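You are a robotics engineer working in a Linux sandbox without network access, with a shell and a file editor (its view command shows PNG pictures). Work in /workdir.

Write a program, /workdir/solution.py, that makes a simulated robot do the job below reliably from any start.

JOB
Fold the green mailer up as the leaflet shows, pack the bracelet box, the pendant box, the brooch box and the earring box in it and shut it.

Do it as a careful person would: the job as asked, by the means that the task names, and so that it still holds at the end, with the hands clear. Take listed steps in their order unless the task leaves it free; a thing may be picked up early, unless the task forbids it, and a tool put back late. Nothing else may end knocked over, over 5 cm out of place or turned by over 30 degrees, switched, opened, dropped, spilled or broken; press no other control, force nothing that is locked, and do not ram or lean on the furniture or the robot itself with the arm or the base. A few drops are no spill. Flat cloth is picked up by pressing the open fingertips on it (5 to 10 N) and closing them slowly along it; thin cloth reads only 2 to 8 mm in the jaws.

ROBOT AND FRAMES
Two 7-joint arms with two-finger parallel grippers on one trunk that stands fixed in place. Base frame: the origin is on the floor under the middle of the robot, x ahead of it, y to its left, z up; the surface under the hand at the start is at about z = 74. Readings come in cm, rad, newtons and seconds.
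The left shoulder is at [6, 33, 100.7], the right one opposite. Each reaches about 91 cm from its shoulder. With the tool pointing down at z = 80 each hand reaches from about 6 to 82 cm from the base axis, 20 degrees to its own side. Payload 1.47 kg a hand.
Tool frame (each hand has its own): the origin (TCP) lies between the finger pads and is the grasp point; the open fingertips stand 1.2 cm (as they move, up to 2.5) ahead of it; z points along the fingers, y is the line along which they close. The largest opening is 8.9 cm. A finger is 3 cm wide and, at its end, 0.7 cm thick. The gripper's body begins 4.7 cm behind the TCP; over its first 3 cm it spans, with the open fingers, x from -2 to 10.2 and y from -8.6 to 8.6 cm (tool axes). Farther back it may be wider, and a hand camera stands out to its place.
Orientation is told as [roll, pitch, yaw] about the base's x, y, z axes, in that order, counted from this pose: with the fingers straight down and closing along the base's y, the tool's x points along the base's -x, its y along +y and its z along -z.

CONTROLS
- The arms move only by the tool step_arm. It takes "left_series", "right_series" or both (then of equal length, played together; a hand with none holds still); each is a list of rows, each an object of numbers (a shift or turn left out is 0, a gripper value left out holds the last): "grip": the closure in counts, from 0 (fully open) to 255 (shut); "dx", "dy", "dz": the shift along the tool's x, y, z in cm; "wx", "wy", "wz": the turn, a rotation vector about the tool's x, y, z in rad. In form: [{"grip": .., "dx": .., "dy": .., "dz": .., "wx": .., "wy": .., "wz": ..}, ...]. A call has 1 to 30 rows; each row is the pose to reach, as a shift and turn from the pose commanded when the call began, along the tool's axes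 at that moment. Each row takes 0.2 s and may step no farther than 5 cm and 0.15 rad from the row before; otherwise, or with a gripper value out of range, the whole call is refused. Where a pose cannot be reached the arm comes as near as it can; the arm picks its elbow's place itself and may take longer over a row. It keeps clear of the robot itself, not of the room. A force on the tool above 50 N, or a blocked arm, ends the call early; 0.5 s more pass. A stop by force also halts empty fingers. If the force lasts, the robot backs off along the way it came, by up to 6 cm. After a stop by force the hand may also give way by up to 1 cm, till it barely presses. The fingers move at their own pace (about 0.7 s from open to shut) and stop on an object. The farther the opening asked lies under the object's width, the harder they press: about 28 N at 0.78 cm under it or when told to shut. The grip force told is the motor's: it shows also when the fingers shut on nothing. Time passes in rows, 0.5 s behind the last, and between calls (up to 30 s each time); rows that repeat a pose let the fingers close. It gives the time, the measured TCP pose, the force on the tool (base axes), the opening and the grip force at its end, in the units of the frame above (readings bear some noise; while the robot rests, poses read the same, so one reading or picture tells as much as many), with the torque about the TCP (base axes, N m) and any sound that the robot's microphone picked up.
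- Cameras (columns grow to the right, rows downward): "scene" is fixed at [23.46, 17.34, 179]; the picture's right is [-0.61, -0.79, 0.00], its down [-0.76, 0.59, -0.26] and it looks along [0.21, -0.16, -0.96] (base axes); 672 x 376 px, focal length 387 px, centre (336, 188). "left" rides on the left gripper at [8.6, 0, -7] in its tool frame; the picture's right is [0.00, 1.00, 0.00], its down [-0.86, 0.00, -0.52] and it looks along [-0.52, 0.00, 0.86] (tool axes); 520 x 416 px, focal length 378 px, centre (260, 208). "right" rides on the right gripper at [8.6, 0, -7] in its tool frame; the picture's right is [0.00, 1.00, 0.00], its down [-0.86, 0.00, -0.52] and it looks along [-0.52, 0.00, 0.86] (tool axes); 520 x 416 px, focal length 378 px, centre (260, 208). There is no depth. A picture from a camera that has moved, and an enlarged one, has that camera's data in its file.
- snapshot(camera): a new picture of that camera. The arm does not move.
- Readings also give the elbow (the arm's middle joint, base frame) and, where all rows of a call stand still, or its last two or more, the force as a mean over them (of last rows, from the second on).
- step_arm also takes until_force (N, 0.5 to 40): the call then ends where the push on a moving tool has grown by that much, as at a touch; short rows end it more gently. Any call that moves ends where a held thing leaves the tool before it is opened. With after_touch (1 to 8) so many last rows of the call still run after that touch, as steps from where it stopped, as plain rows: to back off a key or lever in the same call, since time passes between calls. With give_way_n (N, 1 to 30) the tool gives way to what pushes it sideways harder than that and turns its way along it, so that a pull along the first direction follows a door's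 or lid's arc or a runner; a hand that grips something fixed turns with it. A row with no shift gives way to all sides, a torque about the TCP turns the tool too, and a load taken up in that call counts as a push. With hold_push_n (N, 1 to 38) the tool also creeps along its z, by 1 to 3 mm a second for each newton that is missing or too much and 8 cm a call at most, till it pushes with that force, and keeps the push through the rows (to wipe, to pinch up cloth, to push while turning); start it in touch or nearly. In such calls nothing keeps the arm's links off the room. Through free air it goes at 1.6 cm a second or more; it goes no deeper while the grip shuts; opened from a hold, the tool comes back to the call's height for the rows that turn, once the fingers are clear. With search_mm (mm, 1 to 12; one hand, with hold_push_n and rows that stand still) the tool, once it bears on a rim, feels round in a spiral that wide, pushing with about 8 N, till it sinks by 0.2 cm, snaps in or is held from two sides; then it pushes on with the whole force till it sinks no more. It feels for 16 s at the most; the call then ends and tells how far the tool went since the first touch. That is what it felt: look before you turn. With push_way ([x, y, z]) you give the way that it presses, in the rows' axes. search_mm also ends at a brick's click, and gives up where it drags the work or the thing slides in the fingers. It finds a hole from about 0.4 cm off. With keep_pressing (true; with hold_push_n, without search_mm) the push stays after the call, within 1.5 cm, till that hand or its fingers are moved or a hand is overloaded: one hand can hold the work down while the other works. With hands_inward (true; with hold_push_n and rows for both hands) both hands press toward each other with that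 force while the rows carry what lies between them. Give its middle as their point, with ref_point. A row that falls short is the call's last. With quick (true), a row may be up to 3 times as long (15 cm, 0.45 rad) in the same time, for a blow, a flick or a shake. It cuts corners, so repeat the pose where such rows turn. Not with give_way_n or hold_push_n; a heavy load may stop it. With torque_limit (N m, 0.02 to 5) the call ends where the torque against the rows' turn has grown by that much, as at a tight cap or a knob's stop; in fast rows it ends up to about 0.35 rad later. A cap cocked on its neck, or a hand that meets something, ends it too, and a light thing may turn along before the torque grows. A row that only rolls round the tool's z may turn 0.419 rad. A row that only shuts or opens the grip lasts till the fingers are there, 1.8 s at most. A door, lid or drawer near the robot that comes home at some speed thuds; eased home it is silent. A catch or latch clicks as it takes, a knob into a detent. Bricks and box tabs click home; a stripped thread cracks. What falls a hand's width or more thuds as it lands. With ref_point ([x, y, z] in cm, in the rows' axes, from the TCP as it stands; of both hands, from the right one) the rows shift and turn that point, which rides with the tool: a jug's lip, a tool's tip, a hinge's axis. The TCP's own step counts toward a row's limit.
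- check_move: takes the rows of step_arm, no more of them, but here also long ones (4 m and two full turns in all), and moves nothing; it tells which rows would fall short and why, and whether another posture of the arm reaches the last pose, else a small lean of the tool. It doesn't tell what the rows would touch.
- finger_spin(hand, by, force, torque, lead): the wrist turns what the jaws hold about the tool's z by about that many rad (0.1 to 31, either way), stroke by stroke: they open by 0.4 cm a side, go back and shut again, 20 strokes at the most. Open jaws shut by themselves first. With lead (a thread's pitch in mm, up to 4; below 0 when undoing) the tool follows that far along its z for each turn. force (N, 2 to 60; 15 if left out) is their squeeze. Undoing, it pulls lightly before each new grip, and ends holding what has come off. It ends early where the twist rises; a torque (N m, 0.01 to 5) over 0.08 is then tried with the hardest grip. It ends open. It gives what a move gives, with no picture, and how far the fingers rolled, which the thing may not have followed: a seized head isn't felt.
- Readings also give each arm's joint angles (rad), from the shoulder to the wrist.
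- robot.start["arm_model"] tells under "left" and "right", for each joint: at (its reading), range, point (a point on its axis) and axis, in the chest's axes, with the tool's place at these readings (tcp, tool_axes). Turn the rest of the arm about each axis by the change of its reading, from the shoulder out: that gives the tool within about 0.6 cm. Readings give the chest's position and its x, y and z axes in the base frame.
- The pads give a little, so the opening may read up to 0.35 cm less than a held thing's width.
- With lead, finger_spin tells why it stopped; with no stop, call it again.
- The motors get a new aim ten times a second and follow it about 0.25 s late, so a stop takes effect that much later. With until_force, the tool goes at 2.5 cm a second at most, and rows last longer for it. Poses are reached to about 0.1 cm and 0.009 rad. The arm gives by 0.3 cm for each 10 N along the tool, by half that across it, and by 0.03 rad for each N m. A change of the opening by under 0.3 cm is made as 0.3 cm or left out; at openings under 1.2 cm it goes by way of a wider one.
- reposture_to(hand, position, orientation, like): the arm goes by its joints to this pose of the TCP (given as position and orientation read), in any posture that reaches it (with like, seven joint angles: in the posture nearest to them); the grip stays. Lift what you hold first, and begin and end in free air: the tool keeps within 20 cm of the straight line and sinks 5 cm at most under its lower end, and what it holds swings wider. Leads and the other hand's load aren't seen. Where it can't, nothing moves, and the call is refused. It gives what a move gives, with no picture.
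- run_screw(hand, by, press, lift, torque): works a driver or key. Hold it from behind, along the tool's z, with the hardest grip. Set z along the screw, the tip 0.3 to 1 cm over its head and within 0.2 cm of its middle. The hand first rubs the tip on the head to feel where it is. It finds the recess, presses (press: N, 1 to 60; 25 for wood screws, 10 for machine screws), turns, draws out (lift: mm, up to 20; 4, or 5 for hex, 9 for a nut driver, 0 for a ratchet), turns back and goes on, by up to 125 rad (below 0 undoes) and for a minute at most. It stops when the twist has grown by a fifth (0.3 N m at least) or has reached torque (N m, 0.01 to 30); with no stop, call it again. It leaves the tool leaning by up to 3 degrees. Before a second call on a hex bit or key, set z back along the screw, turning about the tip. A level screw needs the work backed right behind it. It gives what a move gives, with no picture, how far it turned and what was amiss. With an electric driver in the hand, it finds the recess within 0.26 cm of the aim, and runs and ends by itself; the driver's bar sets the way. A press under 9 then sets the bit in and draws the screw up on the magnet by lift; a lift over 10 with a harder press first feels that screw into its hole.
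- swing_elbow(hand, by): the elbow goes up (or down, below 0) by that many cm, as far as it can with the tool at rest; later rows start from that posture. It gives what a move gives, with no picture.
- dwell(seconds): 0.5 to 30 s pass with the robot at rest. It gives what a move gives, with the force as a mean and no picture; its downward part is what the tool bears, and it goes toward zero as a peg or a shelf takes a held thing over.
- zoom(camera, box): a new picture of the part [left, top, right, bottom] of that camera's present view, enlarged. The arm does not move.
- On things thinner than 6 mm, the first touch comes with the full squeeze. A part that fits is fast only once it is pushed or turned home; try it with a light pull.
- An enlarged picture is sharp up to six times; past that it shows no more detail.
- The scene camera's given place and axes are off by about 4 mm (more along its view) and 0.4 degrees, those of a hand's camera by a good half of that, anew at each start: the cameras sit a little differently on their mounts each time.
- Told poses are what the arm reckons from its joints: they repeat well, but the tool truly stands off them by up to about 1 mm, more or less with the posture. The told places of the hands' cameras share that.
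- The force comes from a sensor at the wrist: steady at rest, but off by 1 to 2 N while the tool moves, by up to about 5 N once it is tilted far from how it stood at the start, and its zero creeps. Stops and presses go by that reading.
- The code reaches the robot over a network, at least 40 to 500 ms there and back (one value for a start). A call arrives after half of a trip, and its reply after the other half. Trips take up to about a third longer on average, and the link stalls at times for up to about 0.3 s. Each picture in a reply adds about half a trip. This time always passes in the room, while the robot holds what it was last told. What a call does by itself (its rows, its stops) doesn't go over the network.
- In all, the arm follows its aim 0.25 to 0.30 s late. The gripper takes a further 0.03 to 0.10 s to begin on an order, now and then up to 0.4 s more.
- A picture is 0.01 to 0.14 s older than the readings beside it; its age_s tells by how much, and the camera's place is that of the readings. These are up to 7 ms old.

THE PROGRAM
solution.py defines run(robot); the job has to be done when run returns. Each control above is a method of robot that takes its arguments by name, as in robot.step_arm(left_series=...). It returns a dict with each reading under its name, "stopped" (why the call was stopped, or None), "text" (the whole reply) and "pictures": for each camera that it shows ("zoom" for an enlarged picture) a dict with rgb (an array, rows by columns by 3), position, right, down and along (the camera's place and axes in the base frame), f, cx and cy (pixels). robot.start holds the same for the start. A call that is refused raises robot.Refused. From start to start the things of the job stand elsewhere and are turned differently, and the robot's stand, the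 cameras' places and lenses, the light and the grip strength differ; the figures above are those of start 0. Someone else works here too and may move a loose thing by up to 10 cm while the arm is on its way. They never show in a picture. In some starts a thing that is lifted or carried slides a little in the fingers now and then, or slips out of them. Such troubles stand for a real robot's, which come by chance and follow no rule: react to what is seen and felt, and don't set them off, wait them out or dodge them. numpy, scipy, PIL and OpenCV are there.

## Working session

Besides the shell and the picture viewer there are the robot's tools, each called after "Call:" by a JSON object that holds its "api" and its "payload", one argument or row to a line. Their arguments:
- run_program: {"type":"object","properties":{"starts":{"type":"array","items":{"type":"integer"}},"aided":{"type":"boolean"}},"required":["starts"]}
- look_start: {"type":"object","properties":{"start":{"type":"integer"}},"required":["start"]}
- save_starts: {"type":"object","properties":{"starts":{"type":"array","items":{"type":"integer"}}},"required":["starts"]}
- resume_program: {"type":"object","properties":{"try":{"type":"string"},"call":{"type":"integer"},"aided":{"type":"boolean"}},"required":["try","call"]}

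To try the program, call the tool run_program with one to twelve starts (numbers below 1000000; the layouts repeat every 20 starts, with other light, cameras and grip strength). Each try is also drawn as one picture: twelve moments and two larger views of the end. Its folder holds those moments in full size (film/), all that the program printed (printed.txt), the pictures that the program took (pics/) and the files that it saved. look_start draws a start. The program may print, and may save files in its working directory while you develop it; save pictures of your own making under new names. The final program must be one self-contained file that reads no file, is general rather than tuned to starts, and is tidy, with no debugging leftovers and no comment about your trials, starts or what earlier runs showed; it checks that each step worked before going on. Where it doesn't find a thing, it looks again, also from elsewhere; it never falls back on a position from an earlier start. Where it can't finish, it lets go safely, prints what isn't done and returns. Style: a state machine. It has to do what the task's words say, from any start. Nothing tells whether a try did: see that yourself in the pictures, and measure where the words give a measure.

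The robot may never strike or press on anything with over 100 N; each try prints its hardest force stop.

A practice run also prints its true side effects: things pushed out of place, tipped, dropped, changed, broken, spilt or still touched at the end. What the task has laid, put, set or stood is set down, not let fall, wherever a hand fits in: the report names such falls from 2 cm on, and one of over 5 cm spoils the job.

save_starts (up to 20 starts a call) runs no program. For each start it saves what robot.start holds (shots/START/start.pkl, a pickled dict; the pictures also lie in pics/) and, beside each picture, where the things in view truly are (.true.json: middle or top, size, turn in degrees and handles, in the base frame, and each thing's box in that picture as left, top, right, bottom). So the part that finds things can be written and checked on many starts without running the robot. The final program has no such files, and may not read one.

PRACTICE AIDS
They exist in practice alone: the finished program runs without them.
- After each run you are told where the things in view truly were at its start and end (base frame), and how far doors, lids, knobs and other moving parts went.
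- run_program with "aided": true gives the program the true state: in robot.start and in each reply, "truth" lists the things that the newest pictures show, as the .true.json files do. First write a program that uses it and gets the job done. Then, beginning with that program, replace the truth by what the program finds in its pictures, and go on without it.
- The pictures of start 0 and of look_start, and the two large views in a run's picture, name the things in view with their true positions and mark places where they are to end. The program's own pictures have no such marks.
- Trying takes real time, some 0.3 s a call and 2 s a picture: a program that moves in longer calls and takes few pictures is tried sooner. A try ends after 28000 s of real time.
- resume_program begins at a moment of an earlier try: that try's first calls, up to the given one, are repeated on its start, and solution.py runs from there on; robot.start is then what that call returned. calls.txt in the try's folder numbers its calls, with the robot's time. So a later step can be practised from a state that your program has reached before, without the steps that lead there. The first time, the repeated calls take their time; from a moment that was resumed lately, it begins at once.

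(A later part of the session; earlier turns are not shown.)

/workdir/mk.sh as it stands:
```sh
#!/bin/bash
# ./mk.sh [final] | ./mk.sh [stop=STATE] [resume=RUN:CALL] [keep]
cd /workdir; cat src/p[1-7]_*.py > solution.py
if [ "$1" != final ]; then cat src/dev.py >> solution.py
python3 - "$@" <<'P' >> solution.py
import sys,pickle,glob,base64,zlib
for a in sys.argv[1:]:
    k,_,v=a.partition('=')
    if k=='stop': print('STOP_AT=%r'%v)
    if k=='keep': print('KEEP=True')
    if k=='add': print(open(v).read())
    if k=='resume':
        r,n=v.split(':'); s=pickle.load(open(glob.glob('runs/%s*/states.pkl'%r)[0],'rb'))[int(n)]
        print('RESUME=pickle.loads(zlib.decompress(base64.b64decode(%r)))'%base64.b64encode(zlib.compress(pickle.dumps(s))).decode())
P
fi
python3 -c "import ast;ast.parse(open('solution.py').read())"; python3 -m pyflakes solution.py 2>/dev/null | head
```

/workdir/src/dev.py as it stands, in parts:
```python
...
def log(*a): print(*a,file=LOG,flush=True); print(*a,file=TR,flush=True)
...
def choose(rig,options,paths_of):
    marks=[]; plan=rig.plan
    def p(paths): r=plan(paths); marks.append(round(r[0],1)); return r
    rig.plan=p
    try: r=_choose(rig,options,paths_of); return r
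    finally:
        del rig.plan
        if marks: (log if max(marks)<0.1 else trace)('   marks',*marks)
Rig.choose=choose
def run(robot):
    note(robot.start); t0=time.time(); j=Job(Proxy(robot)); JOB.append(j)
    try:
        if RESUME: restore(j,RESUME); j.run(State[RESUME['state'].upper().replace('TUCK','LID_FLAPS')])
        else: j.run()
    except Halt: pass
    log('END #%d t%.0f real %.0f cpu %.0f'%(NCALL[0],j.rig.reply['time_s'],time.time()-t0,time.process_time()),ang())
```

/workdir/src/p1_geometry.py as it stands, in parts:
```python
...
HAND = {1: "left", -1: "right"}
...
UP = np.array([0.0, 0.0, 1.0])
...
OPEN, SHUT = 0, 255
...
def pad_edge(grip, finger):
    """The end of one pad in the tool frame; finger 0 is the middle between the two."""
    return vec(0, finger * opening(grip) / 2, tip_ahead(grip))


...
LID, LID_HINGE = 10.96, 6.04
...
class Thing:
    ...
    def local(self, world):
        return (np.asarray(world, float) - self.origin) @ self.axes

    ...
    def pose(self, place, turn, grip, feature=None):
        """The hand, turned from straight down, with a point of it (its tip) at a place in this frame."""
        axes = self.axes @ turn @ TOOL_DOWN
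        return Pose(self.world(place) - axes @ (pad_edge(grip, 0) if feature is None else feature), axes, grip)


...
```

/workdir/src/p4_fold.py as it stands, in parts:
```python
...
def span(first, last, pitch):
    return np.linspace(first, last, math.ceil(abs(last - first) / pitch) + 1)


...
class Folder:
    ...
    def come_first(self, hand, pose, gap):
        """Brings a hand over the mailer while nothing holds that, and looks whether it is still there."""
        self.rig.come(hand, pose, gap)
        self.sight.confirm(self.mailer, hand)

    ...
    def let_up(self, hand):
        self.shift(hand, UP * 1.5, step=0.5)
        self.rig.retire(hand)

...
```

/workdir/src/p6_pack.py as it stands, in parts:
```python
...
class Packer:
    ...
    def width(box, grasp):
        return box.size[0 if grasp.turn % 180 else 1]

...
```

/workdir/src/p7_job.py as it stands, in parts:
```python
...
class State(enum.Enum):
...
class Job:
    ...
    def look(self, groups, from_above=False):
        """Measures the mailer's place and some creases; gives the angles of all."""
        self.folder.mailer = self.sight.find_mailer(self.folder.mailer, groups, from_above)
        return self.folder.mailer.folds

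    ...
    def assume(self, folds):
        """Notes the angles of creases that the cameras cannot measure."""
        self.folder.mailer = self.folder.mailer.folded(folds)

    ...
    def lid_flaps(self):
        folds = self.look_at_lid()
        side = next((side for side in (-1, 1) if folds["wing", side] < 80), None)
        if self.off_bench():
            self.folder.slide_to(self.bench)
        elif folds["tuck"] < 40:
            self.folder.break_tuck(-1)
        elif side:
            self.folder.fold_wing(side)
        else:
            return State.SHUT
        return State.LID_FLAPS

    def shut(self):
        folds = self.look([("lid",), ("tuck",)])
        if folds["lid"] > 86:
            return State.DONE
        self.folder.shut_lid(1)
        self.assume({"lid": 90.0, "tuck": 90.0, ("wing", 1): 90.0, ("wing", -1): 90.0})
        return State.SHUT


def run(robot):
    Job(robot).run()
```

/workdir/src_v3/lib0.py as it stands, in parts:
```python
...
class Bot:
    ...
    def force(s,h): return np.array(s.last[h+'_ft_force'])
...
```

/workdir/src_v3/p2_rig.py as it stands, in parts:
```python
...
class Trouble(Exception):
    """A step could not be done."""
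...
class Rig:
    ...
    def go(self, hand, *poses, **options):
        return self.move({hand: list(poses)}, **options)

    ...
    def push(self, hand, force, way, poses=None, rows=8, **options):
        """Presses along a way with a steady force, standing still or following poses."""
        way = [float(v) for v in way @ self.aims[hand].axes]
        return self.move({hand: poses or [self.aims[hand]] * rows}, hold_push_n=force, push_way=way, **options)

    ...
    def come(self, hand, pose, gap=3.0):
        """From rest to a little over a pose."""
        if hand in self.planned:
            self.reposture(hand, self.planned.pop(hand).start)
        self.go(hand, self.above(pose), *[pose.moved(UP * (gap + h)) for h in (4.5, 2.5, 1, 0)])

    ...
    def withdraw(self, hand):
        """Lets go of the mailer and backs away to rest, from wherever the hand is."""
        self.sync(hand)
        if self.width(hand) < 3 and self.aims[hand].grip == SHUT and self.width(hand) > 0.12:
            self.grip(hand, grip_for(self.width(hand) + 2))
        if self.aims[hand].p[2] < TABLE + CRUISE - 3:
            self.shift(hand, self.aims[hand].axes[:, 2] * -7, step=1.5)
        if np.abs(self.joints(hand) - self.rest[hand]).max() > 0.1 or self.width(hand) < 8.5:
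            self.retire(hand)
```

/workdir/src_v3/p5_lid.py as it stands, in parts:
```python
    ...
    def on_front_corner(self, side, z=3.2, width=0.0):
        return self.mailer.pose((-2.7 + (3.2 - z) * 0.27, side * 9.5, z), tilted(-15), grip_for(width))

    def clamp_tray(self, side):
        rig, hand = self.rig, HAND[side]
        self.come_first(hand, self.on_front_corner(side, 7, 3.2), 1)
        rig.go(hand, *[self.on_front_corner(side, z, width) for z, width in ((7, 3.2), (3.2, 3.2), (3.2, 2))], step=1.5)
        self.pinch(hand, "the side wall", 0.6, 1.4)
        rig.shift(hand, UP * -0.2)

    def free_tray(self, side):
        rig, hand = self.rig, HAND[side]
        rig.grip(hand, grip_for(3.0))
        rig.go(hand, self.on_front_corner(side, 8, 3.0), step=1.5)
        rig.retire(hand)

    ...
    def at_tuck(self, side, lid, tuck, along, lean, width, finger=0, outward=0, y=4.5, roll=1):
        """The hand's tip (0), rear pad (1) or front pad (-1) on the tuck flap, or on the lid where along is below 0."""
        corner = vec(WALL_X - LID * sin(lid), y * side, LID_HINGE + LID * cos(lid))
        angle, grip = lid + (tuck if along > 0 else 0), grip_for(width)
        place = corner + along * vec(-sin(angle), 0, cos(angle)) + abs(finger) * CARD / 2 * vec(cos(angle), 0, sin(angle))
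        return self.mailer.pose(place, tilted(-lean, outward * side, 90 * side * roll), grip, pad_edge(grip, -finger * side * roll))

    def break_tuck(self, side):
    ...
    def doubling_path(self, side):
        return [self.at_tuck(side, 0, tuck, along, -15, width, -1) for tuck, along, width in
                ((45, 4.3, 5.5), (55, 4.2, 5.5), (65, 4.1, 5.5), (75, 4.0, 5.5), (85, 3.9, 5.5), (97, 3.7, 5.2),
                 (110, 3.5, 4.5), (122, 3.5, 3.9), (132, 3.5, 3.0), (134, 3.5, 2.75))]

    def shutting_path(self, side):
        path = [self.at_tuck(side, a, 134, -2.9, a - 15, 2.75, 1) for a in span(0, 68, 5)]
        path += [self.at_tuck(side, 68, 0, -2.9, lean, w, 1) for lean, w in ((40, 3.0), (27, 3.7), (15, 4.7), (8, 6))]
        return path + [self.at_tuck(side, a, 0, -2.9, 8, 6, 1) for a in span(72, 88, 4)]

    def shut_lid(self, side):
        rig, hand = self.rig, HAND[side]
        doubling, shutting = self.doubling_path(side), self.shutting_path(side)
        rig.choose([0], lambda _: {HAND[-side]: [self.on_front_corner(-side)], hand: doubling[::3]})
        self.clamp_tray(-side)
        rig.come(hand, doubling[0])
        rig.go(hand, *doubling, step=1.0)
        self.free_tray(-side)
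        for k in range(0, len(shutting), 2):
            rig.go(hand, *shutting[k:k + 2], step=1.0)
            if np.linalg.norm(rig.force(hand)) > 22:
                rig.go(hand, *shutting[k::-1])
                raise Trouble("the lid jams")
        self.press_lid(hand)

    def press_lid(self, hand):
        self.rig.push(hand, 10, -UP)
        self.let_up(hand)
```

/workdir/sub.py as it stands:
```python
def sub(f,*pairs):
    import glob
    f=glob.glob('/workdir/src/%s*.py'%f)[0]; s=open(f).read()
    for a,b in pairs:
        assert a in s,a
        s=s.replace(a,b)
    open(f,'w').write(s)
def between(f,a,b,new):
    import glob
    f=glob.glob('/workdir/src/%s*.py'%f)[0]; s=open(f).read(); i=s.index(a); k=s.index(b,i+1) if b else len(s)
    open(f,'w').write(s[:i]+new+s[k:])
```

View /workdir/v/a.png

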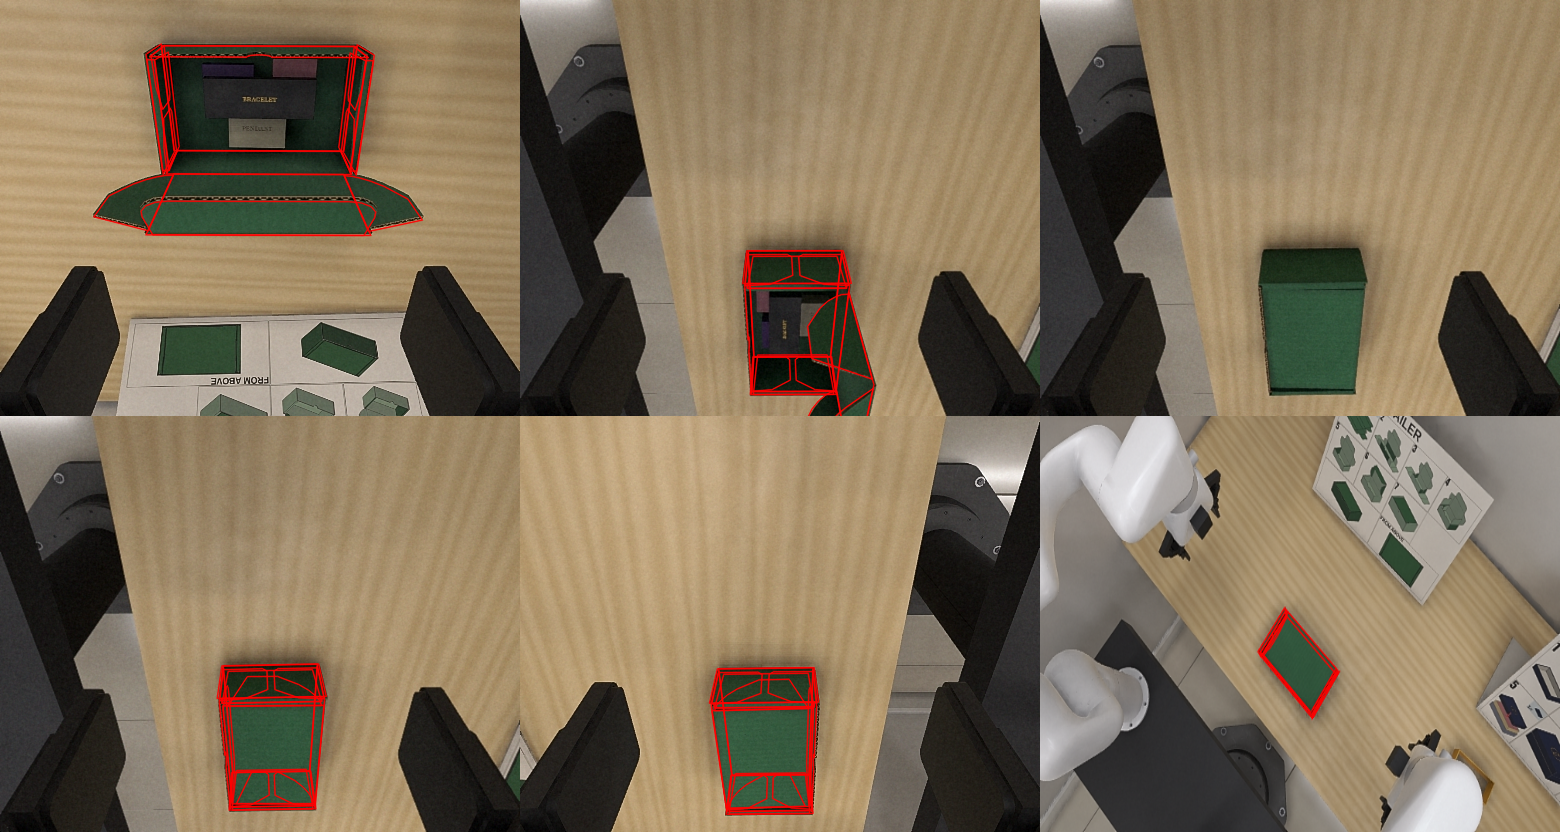

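```bash
cd /workdir; cat > ed.py <<'E'
exec(open('sub.py').read())
sub('p2',("        if self.width(hand) < 3 and self.aims[hand].grip == SHUT and self.width(hand) > 0.12:\n","        if self.aims[hand].grip == SHUT and self.width(hand) > 0.12:\n"))
between('p5','    def shutting_path(self, side):',None,'''    def shutting_path(self, side):
        path = [self.at_tuck(side, a, 134, -2.9, a - 15, 2.75, 1) for a in span(0, 68, 5)]
        path += [self.at_tuck(side, 68, 0, -2.9, lean, w, 1) for lean, w in ((40, 3.0), (27, 3.7), (15, 4.7), (8, 6))]
        return path + [self.on_lid(side, a) for a in span(72, 88, 4)]

    def on_lid(self, side, angle):
        return self.at_tuck(side, angle, 0, -2.9, 8, 6, 1)

    def swing_lid(self, side):
        """Brings the lid down with its flaps inside the tray."""
        rig, hand = self.rig, HAND[side]
        doubling, shutting = self.doubling_path(side), self.shutting_path(side)
        rig.choose([0], lambda _: {HAND[-side]: [self.on_front_corner(-side)], hand: doubling[::3]})
        self.clamp_tray(-side)
        rig.come(hand, doubling[0])
        rig.go(hand, *doubling, step=1.0)
        self.free_tray(-side)
        for k in range(0, len(shutting), 2):
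            rig.go(hand, *shutting[k:k + 2], step=1.0)
            if np.linalg.norm(rig.force(hand)) > 22:
                rig.go(hand, *shutting[k::-1])
                raise Trouble("the lid jams")

    def come_onto_lid(self, side):
        """Takes a lid that stands ajar the rest of its way down."""
        path = [self.on_lid(side, a) for a in span(min(self.mailer.folds["lid"], 84) - 4, 88, 4)]
        self.rig.choose([0], lambda _: {HAND[side]: path[::3]})
        self.come_first(HAND[side], path[0], 2)
        self.rig.go(HAND[side], *path, step=0.8)

    def press_lid(self, side):
        """Presses the lid home; the finger's height tells whether it is."""
        hand = HAND[side]
        self.rig.push(hand, 10, -UP)
        height = self.local(hand, pad_edge(self.rig.pose(hand).grip, -side))[2]
        self.let_up(hand)
        if height > LID_HINGE + 0.35:
            raise Trouble("the lid does not go all the way down")
''')
between('p7','    def shut(self):','\n\ndef run(robot)','''    def shut(self):
        lid = self.look([("lid",), ("tuck",)])["lid"]
        if lid > 80 and "lid" in self.done:
            return State.DONE
        if lid < 30:
            self.folder.swing_lid(1)
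        else:
            self.folder.come_onto_lid(1)
        self.assume({"lid": 90.0, "tuck": 90.0, ("wing", 1): 90.0, ("wing", -1): 90.0})
        self.folder.press_lid(1)
        self.done.add("lid")
        return State.SHUT
''')
sub('p7',('''        elif folds["tuck"] < 40:
            self.folder.break_tuck(-1)
''','''        elif folds["tuck"] < 27:
            self.folder.break_tuck(-1)
            self.assume({"tuck": 58.0})
'''))
E
python3 ed.py; ./mk.sh
```

```text
(no output)
```

Call:
{"api": "run_program", "payload": {
  "starts": [0,4,6,9],
  "aided": true
}}

```text
start 0: the program ran to its end; ended at 221 s after 122 calls; force stops 0; side effects: none; picture: runs/066_start0/film.png
truly, at the start (base frame, cm): green mailer middle [35.7, 1.6, 74.1], turned -126.0 degrees; bracelet box middle [36.1, 38.7, 74.8], turned -138.0 degrees; green mailer inside top [36.1, 1.3, 74.3], turned -126.0 degrees; pendant box middle [59.0, -26.3, 74.8], turned 133.0 degrees; brooch box middle [29.7, -32.3, 74.8], turned -165.0 degrees; earring box middle [60.0, 17.8, 74.8], turned -160.0 degrees; green mailer right lid wing middle [43.3, -17.3, 74.1], turned to 0.0 degrees (shut 90.0, open 0.0); green mailer right back ear middle [35.6, -13.1, 74.1], turned to 0.0 degrees (shut 90.0, open 0.0); green mailer lid middle [49.6, -8.4, 74.1], turned to -0.0 degrees (shut 90.0, open 0.0); green mailer back wall middle [42.7, -3.5, 74.1], turned to -0.0 degrees (shut 90.0, open 0.0); green mailer tuck flap middle [56.2, -13.1, 74.1], turned to -0.0 degrees (shut 90.0, open 0.0); green mailer right outer wall middle [28.3, -8.8, 74.1], turned to -0.0 degrees (shut 90.0, open 0.0); green mailer right wall top middle [26.4, -11.5, 74.1], turned to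 0.0 degrees (shut 90.0, open 0.0); green mailer left front ear middle [35.9, 16.2, 74.1], turned to -0.0 degrees (shut 90.0, open 0.0); green mailer left inner wall middle [47.0, 17.3, 74.1], turned to 0.0 degrees (shut 90.0, open 0.0); green mailer right inner wall middle [24.5, -14.1, 74.1], turned to 0.0 degrees (shut 90.0, open 0.0)
truly, at the end (base frame, cm): green mailer middle [36.6, -0.2, 76.8], turned -90.0 degrees; bracelet box middle [36.1, 38.7, 74.8], turned -138.0 degrees; green mailer inside top [37.0, -0.2, 76.8], turned -90.0 degrees; pendant box middle [62.5, -27.0, 74.8], turned 133.0 degrees; brooch box middle [29.7, -32.3, 74.8], turned -165.0 degrees; earring box middle [62.1, 18.9, 74.8], turned -160.0 degrees; green mailer right inner wall middle [36.5, -19.6, 76.9], turned to -0.0 degrees (shut 90.0, open 0.0); green mailer left inner wall middle [36.8, 19.1, 76.9], turned to -0.0 degrees (shut 90.0, open 0.0); green mailer right front ear middle [30.3, -12.2, 82.0], turned to 0.0 degrees (shut 90.0, open 0.0); green mailer left front ear middle [30.4, 11.8, 82.0], turned to -0.0 degrees (shut 90.0, open 0.0); green mailer right wall top middle [36.5, -16.3, 76.9], turned to -0.0 degrees (shut 90.0, open 0.0); green mailer left wall top middle [36.8, 15.8, 76.9], turned to -0.0 degrees (shut 90.0, open 0.0); green mailer right outer wall middle [36.5, -13.0, 76.9], turned to 0.6 degrees (shut 90.0, open 0.0); green mailer left outer wall middle [36.7, 12.6, 76.9], turned to 0.5 degrees (shut 90.0, open 0.0); gold box neck middle [48.0, -45.0, 75.7], turned -84.0 degrees; green mailer right back ear middle [44.4, -12.3, 74.2], turned to 0.0 degrees (shut 90.0, open 0.0)
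truly, parts that move: green mailer right lid wing turns from 90 (shut) to 0 (open) degrees: 0 at the start, 0 to 0.1 on the way, 0.1 at the end; green mailer right back ear turns from 90 (shut) to 0 (open) degrees: 0 at the start, -1.9 to 0.1 on the way, 0 at the end; green mailer lid turns from 90 (shut) to 0 (open) degrees: -0 at the start, -0.2 to 1.7 on the way, -0.2 at the end; green mailer back wall turns from 90 (shut) to 0 (open) degrees: -0 at the start, -0 to 66.8 on the way, 27.9 at the end; green mailer tuck flap turns from 90 (shut) to 0 (open) degrees: -0 at the start, -0 to -0 on the way, 0 at the end; green mailer right outer wall turns from 90 (shut) to 0 (open) degrees: -0 at the start, -0 to 3.4 on the way, 0.6 at the end; green mailer right wall top turns from 90 (shut) to 0 (open) degrees: 0 at the start, 0 to 0 on the way, -0 at the end; green mailer left front ear turns from 90 (shut) to 0 (open) degrees: -0 at the start, -0 to -0 on the way, -0 at the end
Trying to break in the long creases: the mailer has moved.
Trying to break in the long creases: the mailer has moved.
Trying to break in the long creases: the mailer has moved.
Trying to break in the long creases: the mailer has moved.
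Not done: break in the long creases; raise the back wall; raise the front wall; fold the ears in; raise the side flaps; roll the left wall down; roll the right wall down; pack the boxes; fold the tuck flap and the wings; shut the lid.

start 4: the program ran to its end; ended at 830 s after 376 calls; force stops 0; side effects: none; picture: runs/066_start4/film.png
truly, at the start (base frame, cm): green mailer middle [31.3, -7.6, 74.1], turned -98.0 degrees; bracelet box middle [55.4, 17.9, 74.8], turned -92.0 degrees; green mailer inside top [31.7, -7.6, 74.3], turned -98.0 degrees; pendant box middle [39.9, -31.6, 74.8], turned -60.0 degrees; brooch box middle [49.7, -42.8, 74.8], turned -119.0 degrees; earring box middle [41.6, 22.4, 74.8], turned 85.0 degrees; green mailer left lid wing middle [49.8, 0.8, 74.1], turned to 0.0 degrees (shut 90.0, open 0.0); green mailer left back ear middle [41.3, 3.1, 74.1], turned to 0.0 degrees (shut 90.0, open 0.0); green mailer left inner wall middle [34.0, 11.6, 74.1], turned to 0.0 degrees (shut 90.0, open 0.0); green mailer right lid wing middle [46.7, -20.7, 74.1], turned to 0.0 degrees (shut 90.0, open 0.0); green mailer left wall top middle [33.5, 8.4, 74.1], turned to 0.0 degrees (shut 90.0, open 0.0); green mailer left outer wall middle [33.1, 5.1, 74.1], turned to -0.0 degrees (shut 90.0, open 0.0); green mailer right back ear middle [38.0, -20.6, 74.1], turned to 0.0 degrees (shut 90.0, open 0.0); green mailer tuck flap middle [56.2, -11.1, 74.1], turned to -0.0 degrees (shut 90.0, open 0.0); green mailer lid middle [48.2, -9.9, 74.1], turned to -0.0 degrees (shut 90.0, open 0.0); green mailer back wall middle [39.8, -8.8, 74.1], turned to -0.0 degrees (shut 90.0, open 0.0)
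truly, at the end (base frame, cm): green mailer middle [44.0, -11.9, 74.1], turned -91.0 degrees; bracelet box middle [64.6, 21.2, 74.8], turned -92.0 degrees; green mailer inside top [44.4, -11.9, 74.3], turned -91.0 degrees; pendant box middle [40.0, -32.6, 74.8], turned -60.0 degrees; brooch box middle [49.7, -42.8, 74.8], turned -119.0 degrees; earring box middle [41.5, 32.1, 74.8], turned 85.0 degrees; green mailer right lid wing middle [50.5, -22.8, 85.6], turned to 0.1 degrees (shut 90.0, open 0.0); green mailer tuck flap middle [51.2, -11.9, 93.6], turned to 1.0 degrees (shut 90.0, open 0.0); green mailer right inner wall middle [43.8, -30.2, 78.4], turned to 1.1 degrees (shut 90.0, open 0.0); green mailer lid middle [50.6, -11.9, 85.5], turned to 0.0 degrees (shut 90.0, open 0.0); green mailer right wall top middle [43.9, -27.3, 76.9], turned to 1.0 degrees (shut 90.0, open 0.0); green mailer right front ear middle [40.4, -21.9, 77.2], turned to 76.5 degrees (shut 90.0, open 0.0); green mailer right back ear middle [47.4, -22.1, 77.2], turned to 73.7 degrees (shut 90.0, open 0.0); green mailer right outer wall middle [43.9, -24.4, 75.4], turned to 25.9 degrees (shut 90.0, open 0.0); green mailer front wall middle [38.1, -11.8, 77.1], turned to 83.5 degrees (shut 90.0, open 0.0); green mailer back wall middle [49.9, -11.9, 77.1], turned to 85.3 degrees (shut 90.0, open 0.0)
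truly, parts that move: green mailer left lid wing turns from 90 (shut) to 0 (open) degrees: 0 at the start, -0.8 to 0.3 on the way, -0.8 at the end; green mailer left back ear turns from 90 (shut) to 0 (open) degrees: 0 at the start, -36.9 to 143.3 on the way, 68.9 at the end; green mailer left inner wall turns from 90 (shut) to 0 (open) degrees: 0 at the start, 0 to 110.4 on the way, 62.1 at the end; green mailer right lid wing turns from 90 (shut) to 0 (open) degrees: 0 at the start, 0 to 0.1 on the way, 0.1 at the end; green mailer left wall top turns from 90 (shut) to 0 (open) degrees: 0 at the start, 0 to 97.7 on the way, 50.9 at the end; green mailer left outer wall turns from 90 (shut) to 0 (open) degrees: -0 at the start, -0.2 to 90 on the way, 0.4 at the end; green mailer right back ear turns from 90 (shut) to 0 (open) degrees: 0 at the start, -36.9 to 144.5 on the way, 73.7 at the end; green mailer tuck flap turns from 90 (shut) to 0 (open) degrees: -0 at the start, -0 to 2.3 on the way, 1 at the end
Trying to roll the left wall down: the fingers read 0.31 cm on the side wall.
Trying to roll the left wall down: the fingers read 0.31 cm on the side wall.
Trying to roll the left wall down: the fingers read 0.00 cm on the side wall.
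Trying to roll the left wall down: the fingers read 0.31 cm on the side wall.
Not done: roll the left wall down; roll the right wall down; pack the boxes; fold the tuck flap and the wings; shut the lid.

start 6: the program ran to its end; ended at 990 s after 478 calls; force stops 0; side effects: none; picture: runs/066_start6/film.png
truly, at the start (base frame, cm): green mailer middle [39.0, 2.3, 74.1], turned -92.0 degrees; bracelet box middle [52.2, 25.2, 74.8], turned -113.0 degrees; green mailer inside top [39.4, 2.3, 74.3], turned -92.0 degrees; pendant box middle [38.7, -37.1, 74.8], turned 85.0 degrees; brooch box middle [57.8, -30.3, 74.8], turned -21.0 degrees; earring box middle [28.7, 32.6, 74.8], turned 171.0 degrees; green mailer left wall top middle [39.5, 18.4, 74.1], turned to 0.0 degrees (shut 90.0, open 0.0); green mailer right wall top middle [38.5, -13.8, 74.1], turned to 0.0 degrees (shut 90.0, open 0.0); green mailer left inner wall middle [39.6, 21.6, 74.1], turned to 0.0 degrees (shut 90.0, open 0.0); green mailer right inner wall middle [38.4, -17.0, 74.1], turned to 0.0 degrees (shut 90.0, open 0.0); green mailer right back ear middle [47.1, -9.9, 74.1], turned to 0.0 degrees (shut 90.0, open 0.0); green mailer left outer wall middle [39.4, 15.1, 74.1], turned to -0.0 degrees (shut 90.0, open 0.0); green mailer right outer wall middle [38.6, -10.5, 74.1], turned to -0.0 degrees (shut 90.0, open 0.0); green mailer left back ear middle [47.9, 14.0, 74.1], turned to 0.0 degrees (shut 90.0, open 0.0); green mailer left front ear middle [30.9, 14.6, 74.1], turned to -0.0 degrees (shut 90.0, open 0.0); green mailer right lid wing middle [55.8, -9.1, 74.1], turned to 0.0 degrees (shut 90.0, open 0.0)
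truly, at the end (base frame, cm): green mailer left wall top middle [43.6, 9.7, 80.1], turned to 85.4 degrees (shut 90.0, open 0.0); green mailer right wall top middle [43.9, -9.4, 80.1], turned to 88.5 degrees (shut 90.0, open 0.0); green mailer left outer wall middle [43.6, 10.0, 77.1], turned to 89.5 degrees (shut 90.0, open 0.0); green mailer left lid wing middle [43.6, 8.9, 77.7], turned to 89.0 degrees (shut 90.0, open 0.0); green mailer right outer wall middle [43.9, -9.7, 77.1], turned to 89.5 degrees (shut 90.0, open 0.0); green mailer left inner wall middle [43.6, 9.3, 77.2], turned to 93.9 degrees (shut 90.0, open 0.0); green mailer right lid wing middle [43.9, -8.6, 77.6], turned to 89.0 degrees (shut 90.0, open 0.0); green mailer right inner wall middle [43.9, -9.0, 77.2], turned to 90.8 degrees (shut 90.0, open 0.0); ring box lid middle [36.5, -49.5, 74.8], turned -97.0 degrees; green mailer lid middle [43.8, 0.1, 79.8], turned to 91.1 degrees (shut 90.0, open 0.0); green mailer front wall middle [38.0, 0.0, 77.1], turned to 89.1 degrees (shut 90.0, open 0.0); green mailer tuck flap middle [38.3, 0.0, 77.0], turned to 88.4 degrees (shut 90.0, open 0.0); green mailer back wall middle [49.3, 0.2, 77.1], turned to 91.3 degrees (shut 90.0, open 0.0)
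truly, parts that move: green mailer left wall top turns from 90 (shut) to 0 (open) degrees: 0 at the start, 0 to 99.3 on the way, 85.4 at the end; green mailer right wall top turns from 90 (shut) to 0 (open) degrees: 0 at the start, -0.5 to 92.8 on the way, 88.5 at the end; green mailer left inner wall turns from 90 (shut) to 0 (open) degrees: 0 at the start, 0 to 109.4 on the way, 93.9 at the end; green mailer right inner wall turns from 90 (shut) to 0 (open) degrees: 0 at the start, 0 to 109.3 on the way, 90.8 at the end; green mailer right back ear turns from 90 (shut) to 0 (open) degrees: 0 at the start, -39.9 to 142.8 on the way, 89.5 at the end; green mailer left outer wall turns from 90 (shut) to 0 (open) degrees: -0 at the start, -0 to 90.5 on the way, 89.5 at the end; green mailer right outer wall turns from 90 (shut) to 0 (open) degrees: -0 at the start, -0 to 90.5 on the way, 89.5 at the end; green mailer left back ear turns from 90 (shut) to 0 (open) degrees: 0 at the start, -39.9 to 144 on the way, 89.5 at the end

start 9: the program ran to its end; ended at 1041 s after 490 calls; force stops 0; side effects: rb neck was pushed out of place; picture: runs/066_start9/film.png
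truly, at the start (base frame, cm): green mailer middle [39.4, -6.5, 74.1], turned -56.0 degrees; bracelet box middle [59.6, 30.4, 74.8], turned -131.0 degrees; green mailer inside top [39.8, -6.2, 74.3], turned -56.0 degrees; pendant box middle [55.5, -34.0, 74.8], turned -71.0 degrees; brooch box middle [66.3, -17.6, 74.8], turned 83.0 degrees; earring box middle [37.7, 36.2, 74.8], turned -93.0 degrees; green mailer right back ear middle [53.1, -11.7, 74.1], turned to 0.0 degrees (shut 90.0, open 0.0); green mailer right inner wall middle [50.2, -22.5, 74.1], turned to 0.0 degrees (shut 90.0, open 0.0); green mailer right wall top middle [48.4, -19.8, 74.1], turned to 0.0 degrees (shut 90.0, open 0.0); green mailer right outer wall middle [46.5, -17.1, 74.1], turned to -0.0 degrees (shut 90.0, open 0.0); green mailer right lid wing middle [59.7, -6.0, 74.1], turned to 0.0 degrees (shut 90.0, open 0.0); green mailer right front ear middle [39.0, -21.1, 74.1], turned to -0.0 degrees (shut 90.0, open 0.0); green mailer back wall middle [46.6, -1.7, 74.1], turned to -0.0 degrees (shut 90.0, open 0.0); green mailer left lid wing middle [47.6, 12.1, 74.1], turned to 0.0 degrees (shut 90.0, open 0.0); green mailer left back ear middle [39.8, 8.2, 74.1], turned to 0.0 degrees (shut 90.0, open 0.0); green mailer lid middle [53.6, 3.0, 74.1], turned to -0.0 degrees (shut 90.0, open 0.0)
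truly, at the end (base frame, cm): green mailer right wall top middle [43.7, -9.7, 80.1], turned to 89.5 degrees (shut 90.0, open 0.0); green mailer left wall top middle [43.7, 9.3, 80.1], turned to 84.2 degrees (shut 90.0, open 0.0); green mailer right outer wall middle [43.7, -10.1, 77.1], turned to 89.5 degrees (shut 90.0, open 0.0); ring box lid middle [36.5, -44.5, 74.8], turned -97.0 degrees; green mailer left outer wall middle [43.7, 9.7, 77.1], turned to 89.6 degrees (shut 90.0, open 0.0); green mailer right lid wing middle [43.8, -8.9, 77.6], turned to 89.0 degrees (shut 90.0, open 0.0); green mailer right inner wall middle [43.7, -9.3, 77.2], turned to 89.8 degrees (shut 90.0, open 0.0); green mailer left lid wing middle [43.7, 8.5, 77.7], turned to 89.0 degrees (shut 90.0, open 0.0); green mailer left inner wall middle [43.7, 8.9, 77.2], turned to 95.0 degrees (shut 90.0, open 0.0); green mailer lid middle [43.7, -0.2, 79.8], turned to 91.2 degrees (shut 90.0, open 0.0); green mailer front wall middle [38.0, -0.2, 77.1], turned to 89.2 degrees (shut 90.0, open 0.0); green mailer tuck flap middle [38.3, -0.2, 77.0], turned to 88.4 degrees (shut 90.0, open 0.0); green mailer back wall middle [49.3, -0.2, 77.1], turned to 91.2 degrees (shut 90.0, open 0.0)
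truly, parts that move: green mailer right back ear turns from 90 (shut) to 0 (open) degrees: 0 at the start, -34.7 to 147.3 on the way, 89.5 at the end; green mailer right inner wall turns from 90 (shut) to 0 (open) degrees: 0 at the start, 0 to 108.5 on the way, 89.8 at the end; green mailer right wall top turns from 90 (shut) to 0 (open) degrees: 0 at the start, -0.4 to 98.7 on the way, 89.5 at the end; green mailer right outer wall turns from 90 (shut) to 0 (open) degrees: -0 at the start, -0 to 90.5 on the way, 89.5 at the end; green mailer right lid wing turns from 90 (shut) to 0 (open) degrees: 0 at the start, 0 to 168.9 on the way, 89 at the end; green mailer right front ear turns from 90 (shut) to 0 (open) degrees: -0 at the start, -27.8 to 149.5 on the way, 89.5 at the end; green mailer back wall turns from 90 (shut) to 0 (open) degrees: -0 at the start, -0 to 150.9 on the way, 91.2 at the end; green mailer left lid wing turns from 90 (shut) to 0 (open) degrees: 0 at the start, -6.1 to 168 on the way, 89 at the end
Trying to pack the boxes: a finger has met something beside the pendant box.
Trying to pack the boxes: the pendant box is not properly in the fingers.
```

```bash
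cd /workdir; ls runs | tail -4
```

```text
066_start0
066_start4
066_start6
066_start9
```

```bash
cd /workdir; cat > lg.sh <<'E'
#!/bin/bash
# ./lg.sh [run prefix] : compact logs
cd /workdir; p=${1:-$(ls runs|tail -1|cut -c1-3)}
for d in runs/$p*; do echo "== $d"; sed -E 's/np.float64//g; s/  */ /g; s/\[ /[/g; s/ \]/]/g; s/\. / /g; s/\.\]/]/g; s/ err \[-?0(\.[0-2])? -?0(\.[0-2])? -?0(\.[0-9])?\]//; s/ t[0-9]+$//; s/ [LR][fb]e -?[01]?[0-9](\(-?[0-9]+\))?//g; s/ seen//; s/ L0\.(9[0-9]|8[89])//; s/ heard://; s/Trouble//' $d/log.txt | awk '/^[A-Z]/{printf "\n"} {printf "%s",$0}'; echo; done
E
./lg.sh
```

```text
== runs/066_start0

SURVEY #4 [35.7 1.6 -35.5] stretch ((18.0), (67.0))
CLEAR #19 [35.7 1.6 -35.5] put pendant box None [59 -26] [38.43 -7.69 0.8] -11
CLEAR #32 [35.7 1.6 -35.5] put earring box None [60 18] [11.43 29.42 0.8] -34
CLEAR #48 [35.7 1.6 -35.5]
BREAK_IN #51 [35.7 1.6 -35.5] ba -0(-0) fr 0(-0)
BREAK_IN #82 [35.9 -0.1 -0.3] err [-0.7 0.1 -0.3] ba -0 fr 61 !! ('the mailer has moved') #89
BREAK_IN #92 [36 -0.2 -0.3] err [-0.6 0 -0.3] ba -0 fr 61 !! ('the mailer has moved') #99
BREAK_IN #102 [35.9 -0.2 -0.3] err [-0.7 0 -0.3] ba -0 fr 61 !! ('the mailer has moved') #109
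BREAK_IN #112 [35.9 -0.2 -0.3] err [-0.7 0 -0.3] ba -0 fr 61 !! ('the mailer has moved') #119
END #122 t221 real 192 cpu 16 fr~34.8 ba~27.9
== runs/066_start4

SURVEY #4 [31.2 -7.6 -8.1] stretch ((18.0), (65.0))
CLEAR #19 [31.2 -7.6 -8.1] put bracelet box None [55 18] [28.97 33.26 0.8] 6
CLEAR #32 [31.2 -7.6 -8.1] put pendant box None [40 -32] [12.21 -23.38 0.8] 38
CLEAR #48 [31.2 -7.6 -8.1] put earring box None [42 22] [4.56 40.77 0.8] 3
CLEAR #64 [31.2 -7.6 -8.1]
BREAK_IN #67 [31.2 -7.6 -8.1] ba -0(-0) fr -0
BREAK_IN #98 [34.5 0.1 -0.4] ba 30(30) fr 35
BACK_WALL #101 [34.5 0.1 -0.4] ba 30(30) fr 34
BACK_WALL #125 [34.5 0.1 -0.3] ba 89(88) fr 340(-20)1(-20)
FRONT_WALL #128 [34.5 0.1 -0.3] ba 89(88) fr 340(-20)1(-20)
FRONT_WALL #149 [34.6 0.1 -0.8] ba 88(88) fr 851(-20)1(-20)
EARS #152 [34.6 0.1 -0.8] ba 88(88) fr 851(-20)1(-20)
EARS #163 [43.9 -0.2 -0.4] ba 83(83) fr 85(84)11(-20)
EARS #186 [43.9 -0.1 -0.3] ba 81(81) fr 80(79)5(77)1(73)1
EARS #209 [44 -0.1 -0.1] ba 81(80) fr 81(80)3(77)9(73)5(76)4(73)
LOOSEN #212 [44 -0.1 -0.1] ba 81(80) fr 81(80) Ro -2(1) Rt 8(-0) Ri -3(0)
LOOSEN #232 [44 -0.1 -0.1] ba 79(79) fr 80(80) Ro 36(40) Rt 6(1) Ri 4(1)
LEFT_WALL #235 [44 -0.1 -0.1] ba 79(79) fr 80(80) Lo 0(1) Lt -2(0) Li 1(0) Ro 36(40)
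LEFT_WALL #263 [44 -12.2 -0.2] ba 86(86) fr 84(83) Lo 49 Lt 56 Li 69 Ro 25(30) !! ('the fingers read 0.31 cm on the side wall') #282
LEFT_WALL #290 [43.8 -11.8 0.4] ba 85(85) fr 84(84) Lo 14 Lt 56 Li 57 Ro 24(29) !! ('the fingers read 0.31 cm on the side wall') #311
LEFT_WALL #319 [44.1 -12 -1.1] ba 85(85) fr 84(84) Lo 13 Lt 54 Li 58 Ro 23(28) !! ('the fingers read 0.00 cm on the side wall') #340
LEFT_WALL #347 [43.7 -11.9 1.2] ba 86(86) fr 84(84) Lo 12 Lt 51 Li 62 Ro 22(26) !! ('the fingers read 0.31 cm on the side wall') #368
END #376 t830 real 1041 cpu 41 fr=83.5 ba=85.3 Lfe~77.3 Lbe~68.9 Lt~50.9 Li~62.1 Rfe=76.5 Rbe=73.7 Ro=25.9
== runs/066_start6

SURVEY #4 [39 2.4 -2] stretch ((23.0), (68.0))
CLEAR #19 [39 2.4 -2] put bracelet box None [52 25] [11.91 32.56 0.8] -21
CLEAR #32 [39 2.4 -2] put brooch box None [58 -30] [19.7 -33.71 0.8] -19
CLEAR #48 [39 2.3 -2]
BREAK_IN #51 [39 2.3 -2] ba -0(-0) fr -1(-0)
BREAK_IN #82 [37.1 0.4 0.1] ba 30(29) fr 35
BACK_WALL #85 [37.1 0.4 0.1] ba 30(29) fr 35
BACK_WALL #110 [37 0.4 0.3] ba 90(88) fr 352(-22)1(-22)
FRONT_WALL #113 [37 0.4 0.3] ba 90(88) fr 352(-22)1(-22)
FRONT_WALL #135 [37.3 0.4 -0.4] ba 89(88) fr 84(84)2(-22)2(-22)
EARS #138 [37.3 0.4 -0.4] ba 89(88) fr 84(84)2(-22)2(-22)
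EARS #149 [43.9 -0 -0] ba 85(85) fr 84(84)4(-22)3
EARS #172 [44 0.1 -0] ba 82(81) fr 80(80)7(76)2(73)3
EARS #195 [44.1 0 0.5] ba 80(80) fr 80(79)4(76)1(73)6(78)4
LOOSEN #198 [44.1 0 0.5] ba 80(80) fr 80(79) Ro 0(1) Rt 0(-0) Ri -0(0)
LOOSEN #218 [44.1 0.2 0.5] ba 80(80) fr 80(79) Ro 40(40) Rt 3(1) Ri 2(1)
LEFT_WALL #221 [44.1 0.2 0.5] ba 80(80) fr 80(79) Lo -1(1) Lt -0(0) Li 3(-0) Ro 40(40) #243 click, click
LEFT_WALL #250 [43.9 -12.3 0.5] ba 92(91) fr 92(91) Lo 89 Lt 86 Li 90 Ro 29(30)
RIGHT_WALL #253 [43.9 -12.3 0.4] ba 92(91) fr 92(91) Ro 29(30) Rt 15(1) Ri -11(1) Lo 89 #272 click, click
RIGHT_WALL #279 [44.2 0 0.1] ba 91 fr 91(91) Ro 90(90) Rt 90(91) Ri 90 Lo 89(90)
PACK #282 [44.2 -0 0] li 0(1) marks -inf -0.1 put pendant box True [39 -37] [2.92 0.01 1.1] -0
PACK #299 [44.2 0 -0] li 0(0) in True
PACK #302 [44.2 0 -0.1] li 0(0) put earring box True [29 33] [-2.22 3.39 1.1] 0
PACK #320 [44.2 -0 -0] li 0(1) in True
PACK #323 [44.2 -0 -0.1] li 0(1) put brooch box True [57 -32] [-2.45 -3.16 1.1] 0
PACK #341 [44.3 -0 -0] li 0(0) in True
PACK #344 [44.3 -0 -0] li 0(0) put bracelet box True [52 35] [-1.08 0.11 2.8] 0
PACK #361 [44.3 0 0.1] li 0(1) in True
LID_FLAPS #364 [44.3 0 0.3] li -0(0) tu 3(1) Lw 0(-0) Rw 1(0)
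LID_FLAPS #391 [44.3 0.1 0.7] li -3(-1) tu 36(58) Lw -1(-0) Rw -1(0)
LID_FLAPS #415 [44.2 0.1 0.7] li -3(-1) tu 62(58) Lw -1(-0) Rw 89(86)
LID_FLAPS #439 [44.2 0.1 0.6] li -3(-1) tu 84(58) Lw 86(86) Rw 89(86)
SHUT #445 [44.2 0 0.4] li -4(-1) tu 84(58)
SHUT #475 [43.7 0.1 0.6] li 85(91) tu 86
END #478 t990 real 1158 cpu 51 fr~89.1 ba~91.3 li=91.1 tu~88.4 Lfe~89.5 Lbe~89.5 Lw=89.0 Lo=89.5 Lt=85.4 Li=93.9 Rfe~89.5 Rbe~89.5 Rw=89.0 Ro=89.5 Rt=88.5 Ri=90.8
== runs/066_start9

SURVEY #4 [39.4 -6.5 33.7] stretch ((23.0), (73.0))
CLEAR #19 [39.4 -6.5 33.8] put bracelet box None [60 30] [40.87 20.36 0.8] 15
CLEAR #32 [39.4 -6.6 33.7]
BREAK_IN #35 [39.4 -6.6 33.8] ba 0(-0) fr 0(0)
BREAK_IN #66 [42.4 -0.3 0.2] ba 30(29) fr 35(35)
BACK_WALL #69 [42.4 -0.3 0.2] ba 30(29) fr 35(35)
BACK_WALL #94 [42.4 -0.3 0.1] ba 88(87) fr 34
FRONT_WALL #97 [42.4 -0.3 0.1] ba 88(87) fr 35
FRONT_WALL #119 [42.7 -0.3 0.8] ba 88(87) fr 84(84)
EARS #122 [42.7 -0.3 0.7] ba 88(87) fr 84(84)
EARS #142 [42.8 -0.3 0.5] ba 82(81) fr 80(79)6(77)5
EARS #165 [42.9 -0.3 0.5] ba 81(80) fr 80(80)5(77)34(76)0(75)
LOOSEN #168 [42.9 -0.3 0.5] ba 81(80) fr 80(80) Ro 1(1) Rt -1(-0) Ri 1(0)
LOOSEN #188 [42.9 -0.5 0.5] ba 81(80) fr 81(80) Ro 41(41) Rt -1(1) Ri 5(1)
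LEFT_WALL #191 [42.9 -0.5 0.5] ba 81(80) fr 80(80) Lo -0(1) Lt 0(-0) Li 2(0) Ro 41(41) #213 click, click
LEFT_WALL #220 [44 -12.4 1] ba 91(91) fr 92(91) Lo 88 Lt 93 Li 93 Ro 30(30)
RIGHT_WALL #223 [44 -12.3 1] ba 91(91) fr 92(91) Ro 29(30) Rt 3(1) Ri 1(1) Lo 89 #242 click, click
RIGHT_WALL #249 [44.2 -0.1 -0] ba 90 fr 91(91) Ro 87(90) Rt 85(92) Ri 84(88) Lo 90(90)
PACK #252 [44.2 -0.2 -0.1] li 0(-1) marks 0.0 !! ('a finger has met something beside the pendant box') #258
PACK #261 [44.2 -0.2 -0.1] li 0(-1) in False marks 0.0 !! ('the pendant box is not properly in the fingers') #271
PACK #276 [44.2 -0.2 -0.1] li 0(-1) in False marks -0.5 put pendant box False [57 -37] [12.62 -36.59 0.8] 18 put pendant box None [57 -37] [-2.01 -23.72 0.8] 18
PACK #292 [44.2 -0.2 -0] li 0(-1) in False put pendant box True [42 -24] [2.54 0.11 1.1] 0
PACK #312 [44.2 -0.1 -0] li 0(-1) in True
PACK #315 [44.2 -0.1 0] li 0(-1) put earring box True [38 36] [-2.18 3.35 1.1] -0
PACK #333 [44.2 -0.2 0] li 0(-1) in True
PACK #336 [44.2 -0.2 -0] li 0(-1) put brooch box True [66 -18] [-2.2 -3.15 1.1] 0
PACK #353 [44.2 -0.2 -0.1] li 0(-1) in True
PACK #356 [44.2 -0.1 -0] li 0(-1) put bracelet box True [62 33] [-1.01 0.04 2.8] 0
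PACK #373 [44.2 -0.2 -0.1] li 0(-1) in True
LID_FLAPS #376 [44.3 -0.2 0.2] li 0(-1) tu 1(1) Lw -1(-1) Rw 2(0)
LID_FLAPS #403 [44.3 -0.2 0.2] li -1(-1) tu 34(59) Lw -2(-1) Rw -0(0)
LID_FLAPS #427 [44.2 -0.2 0.1] li -2(-1) tu 58(59) Lw -1(-1) Rw 89(86)
LID_FLAPS #451 [44.3 -0.2 -0] li -2(-1) tu 84(59) Lw 87(86) Rw 88(86)
SHUT #457 [44.2 -0.3 -0.2] li -2(-1) tu 82(59)
SHUT #487 [43.7 -0.3 0.1] li 85(91) tu 88
END #490 t1040 real 1187 cpu 52 fr~89.2 ba~91.2 li=91.2 tu~88.4 Lfe~89.5 Lbe~89.5 Lw=89.0 Lo=89.6 Lt=84.2 Li=95.0 Rfe~89.5 Rbe~89.5 Rw=89.0 Ro=89.5 Rt=89.5 Ri=89.8
```

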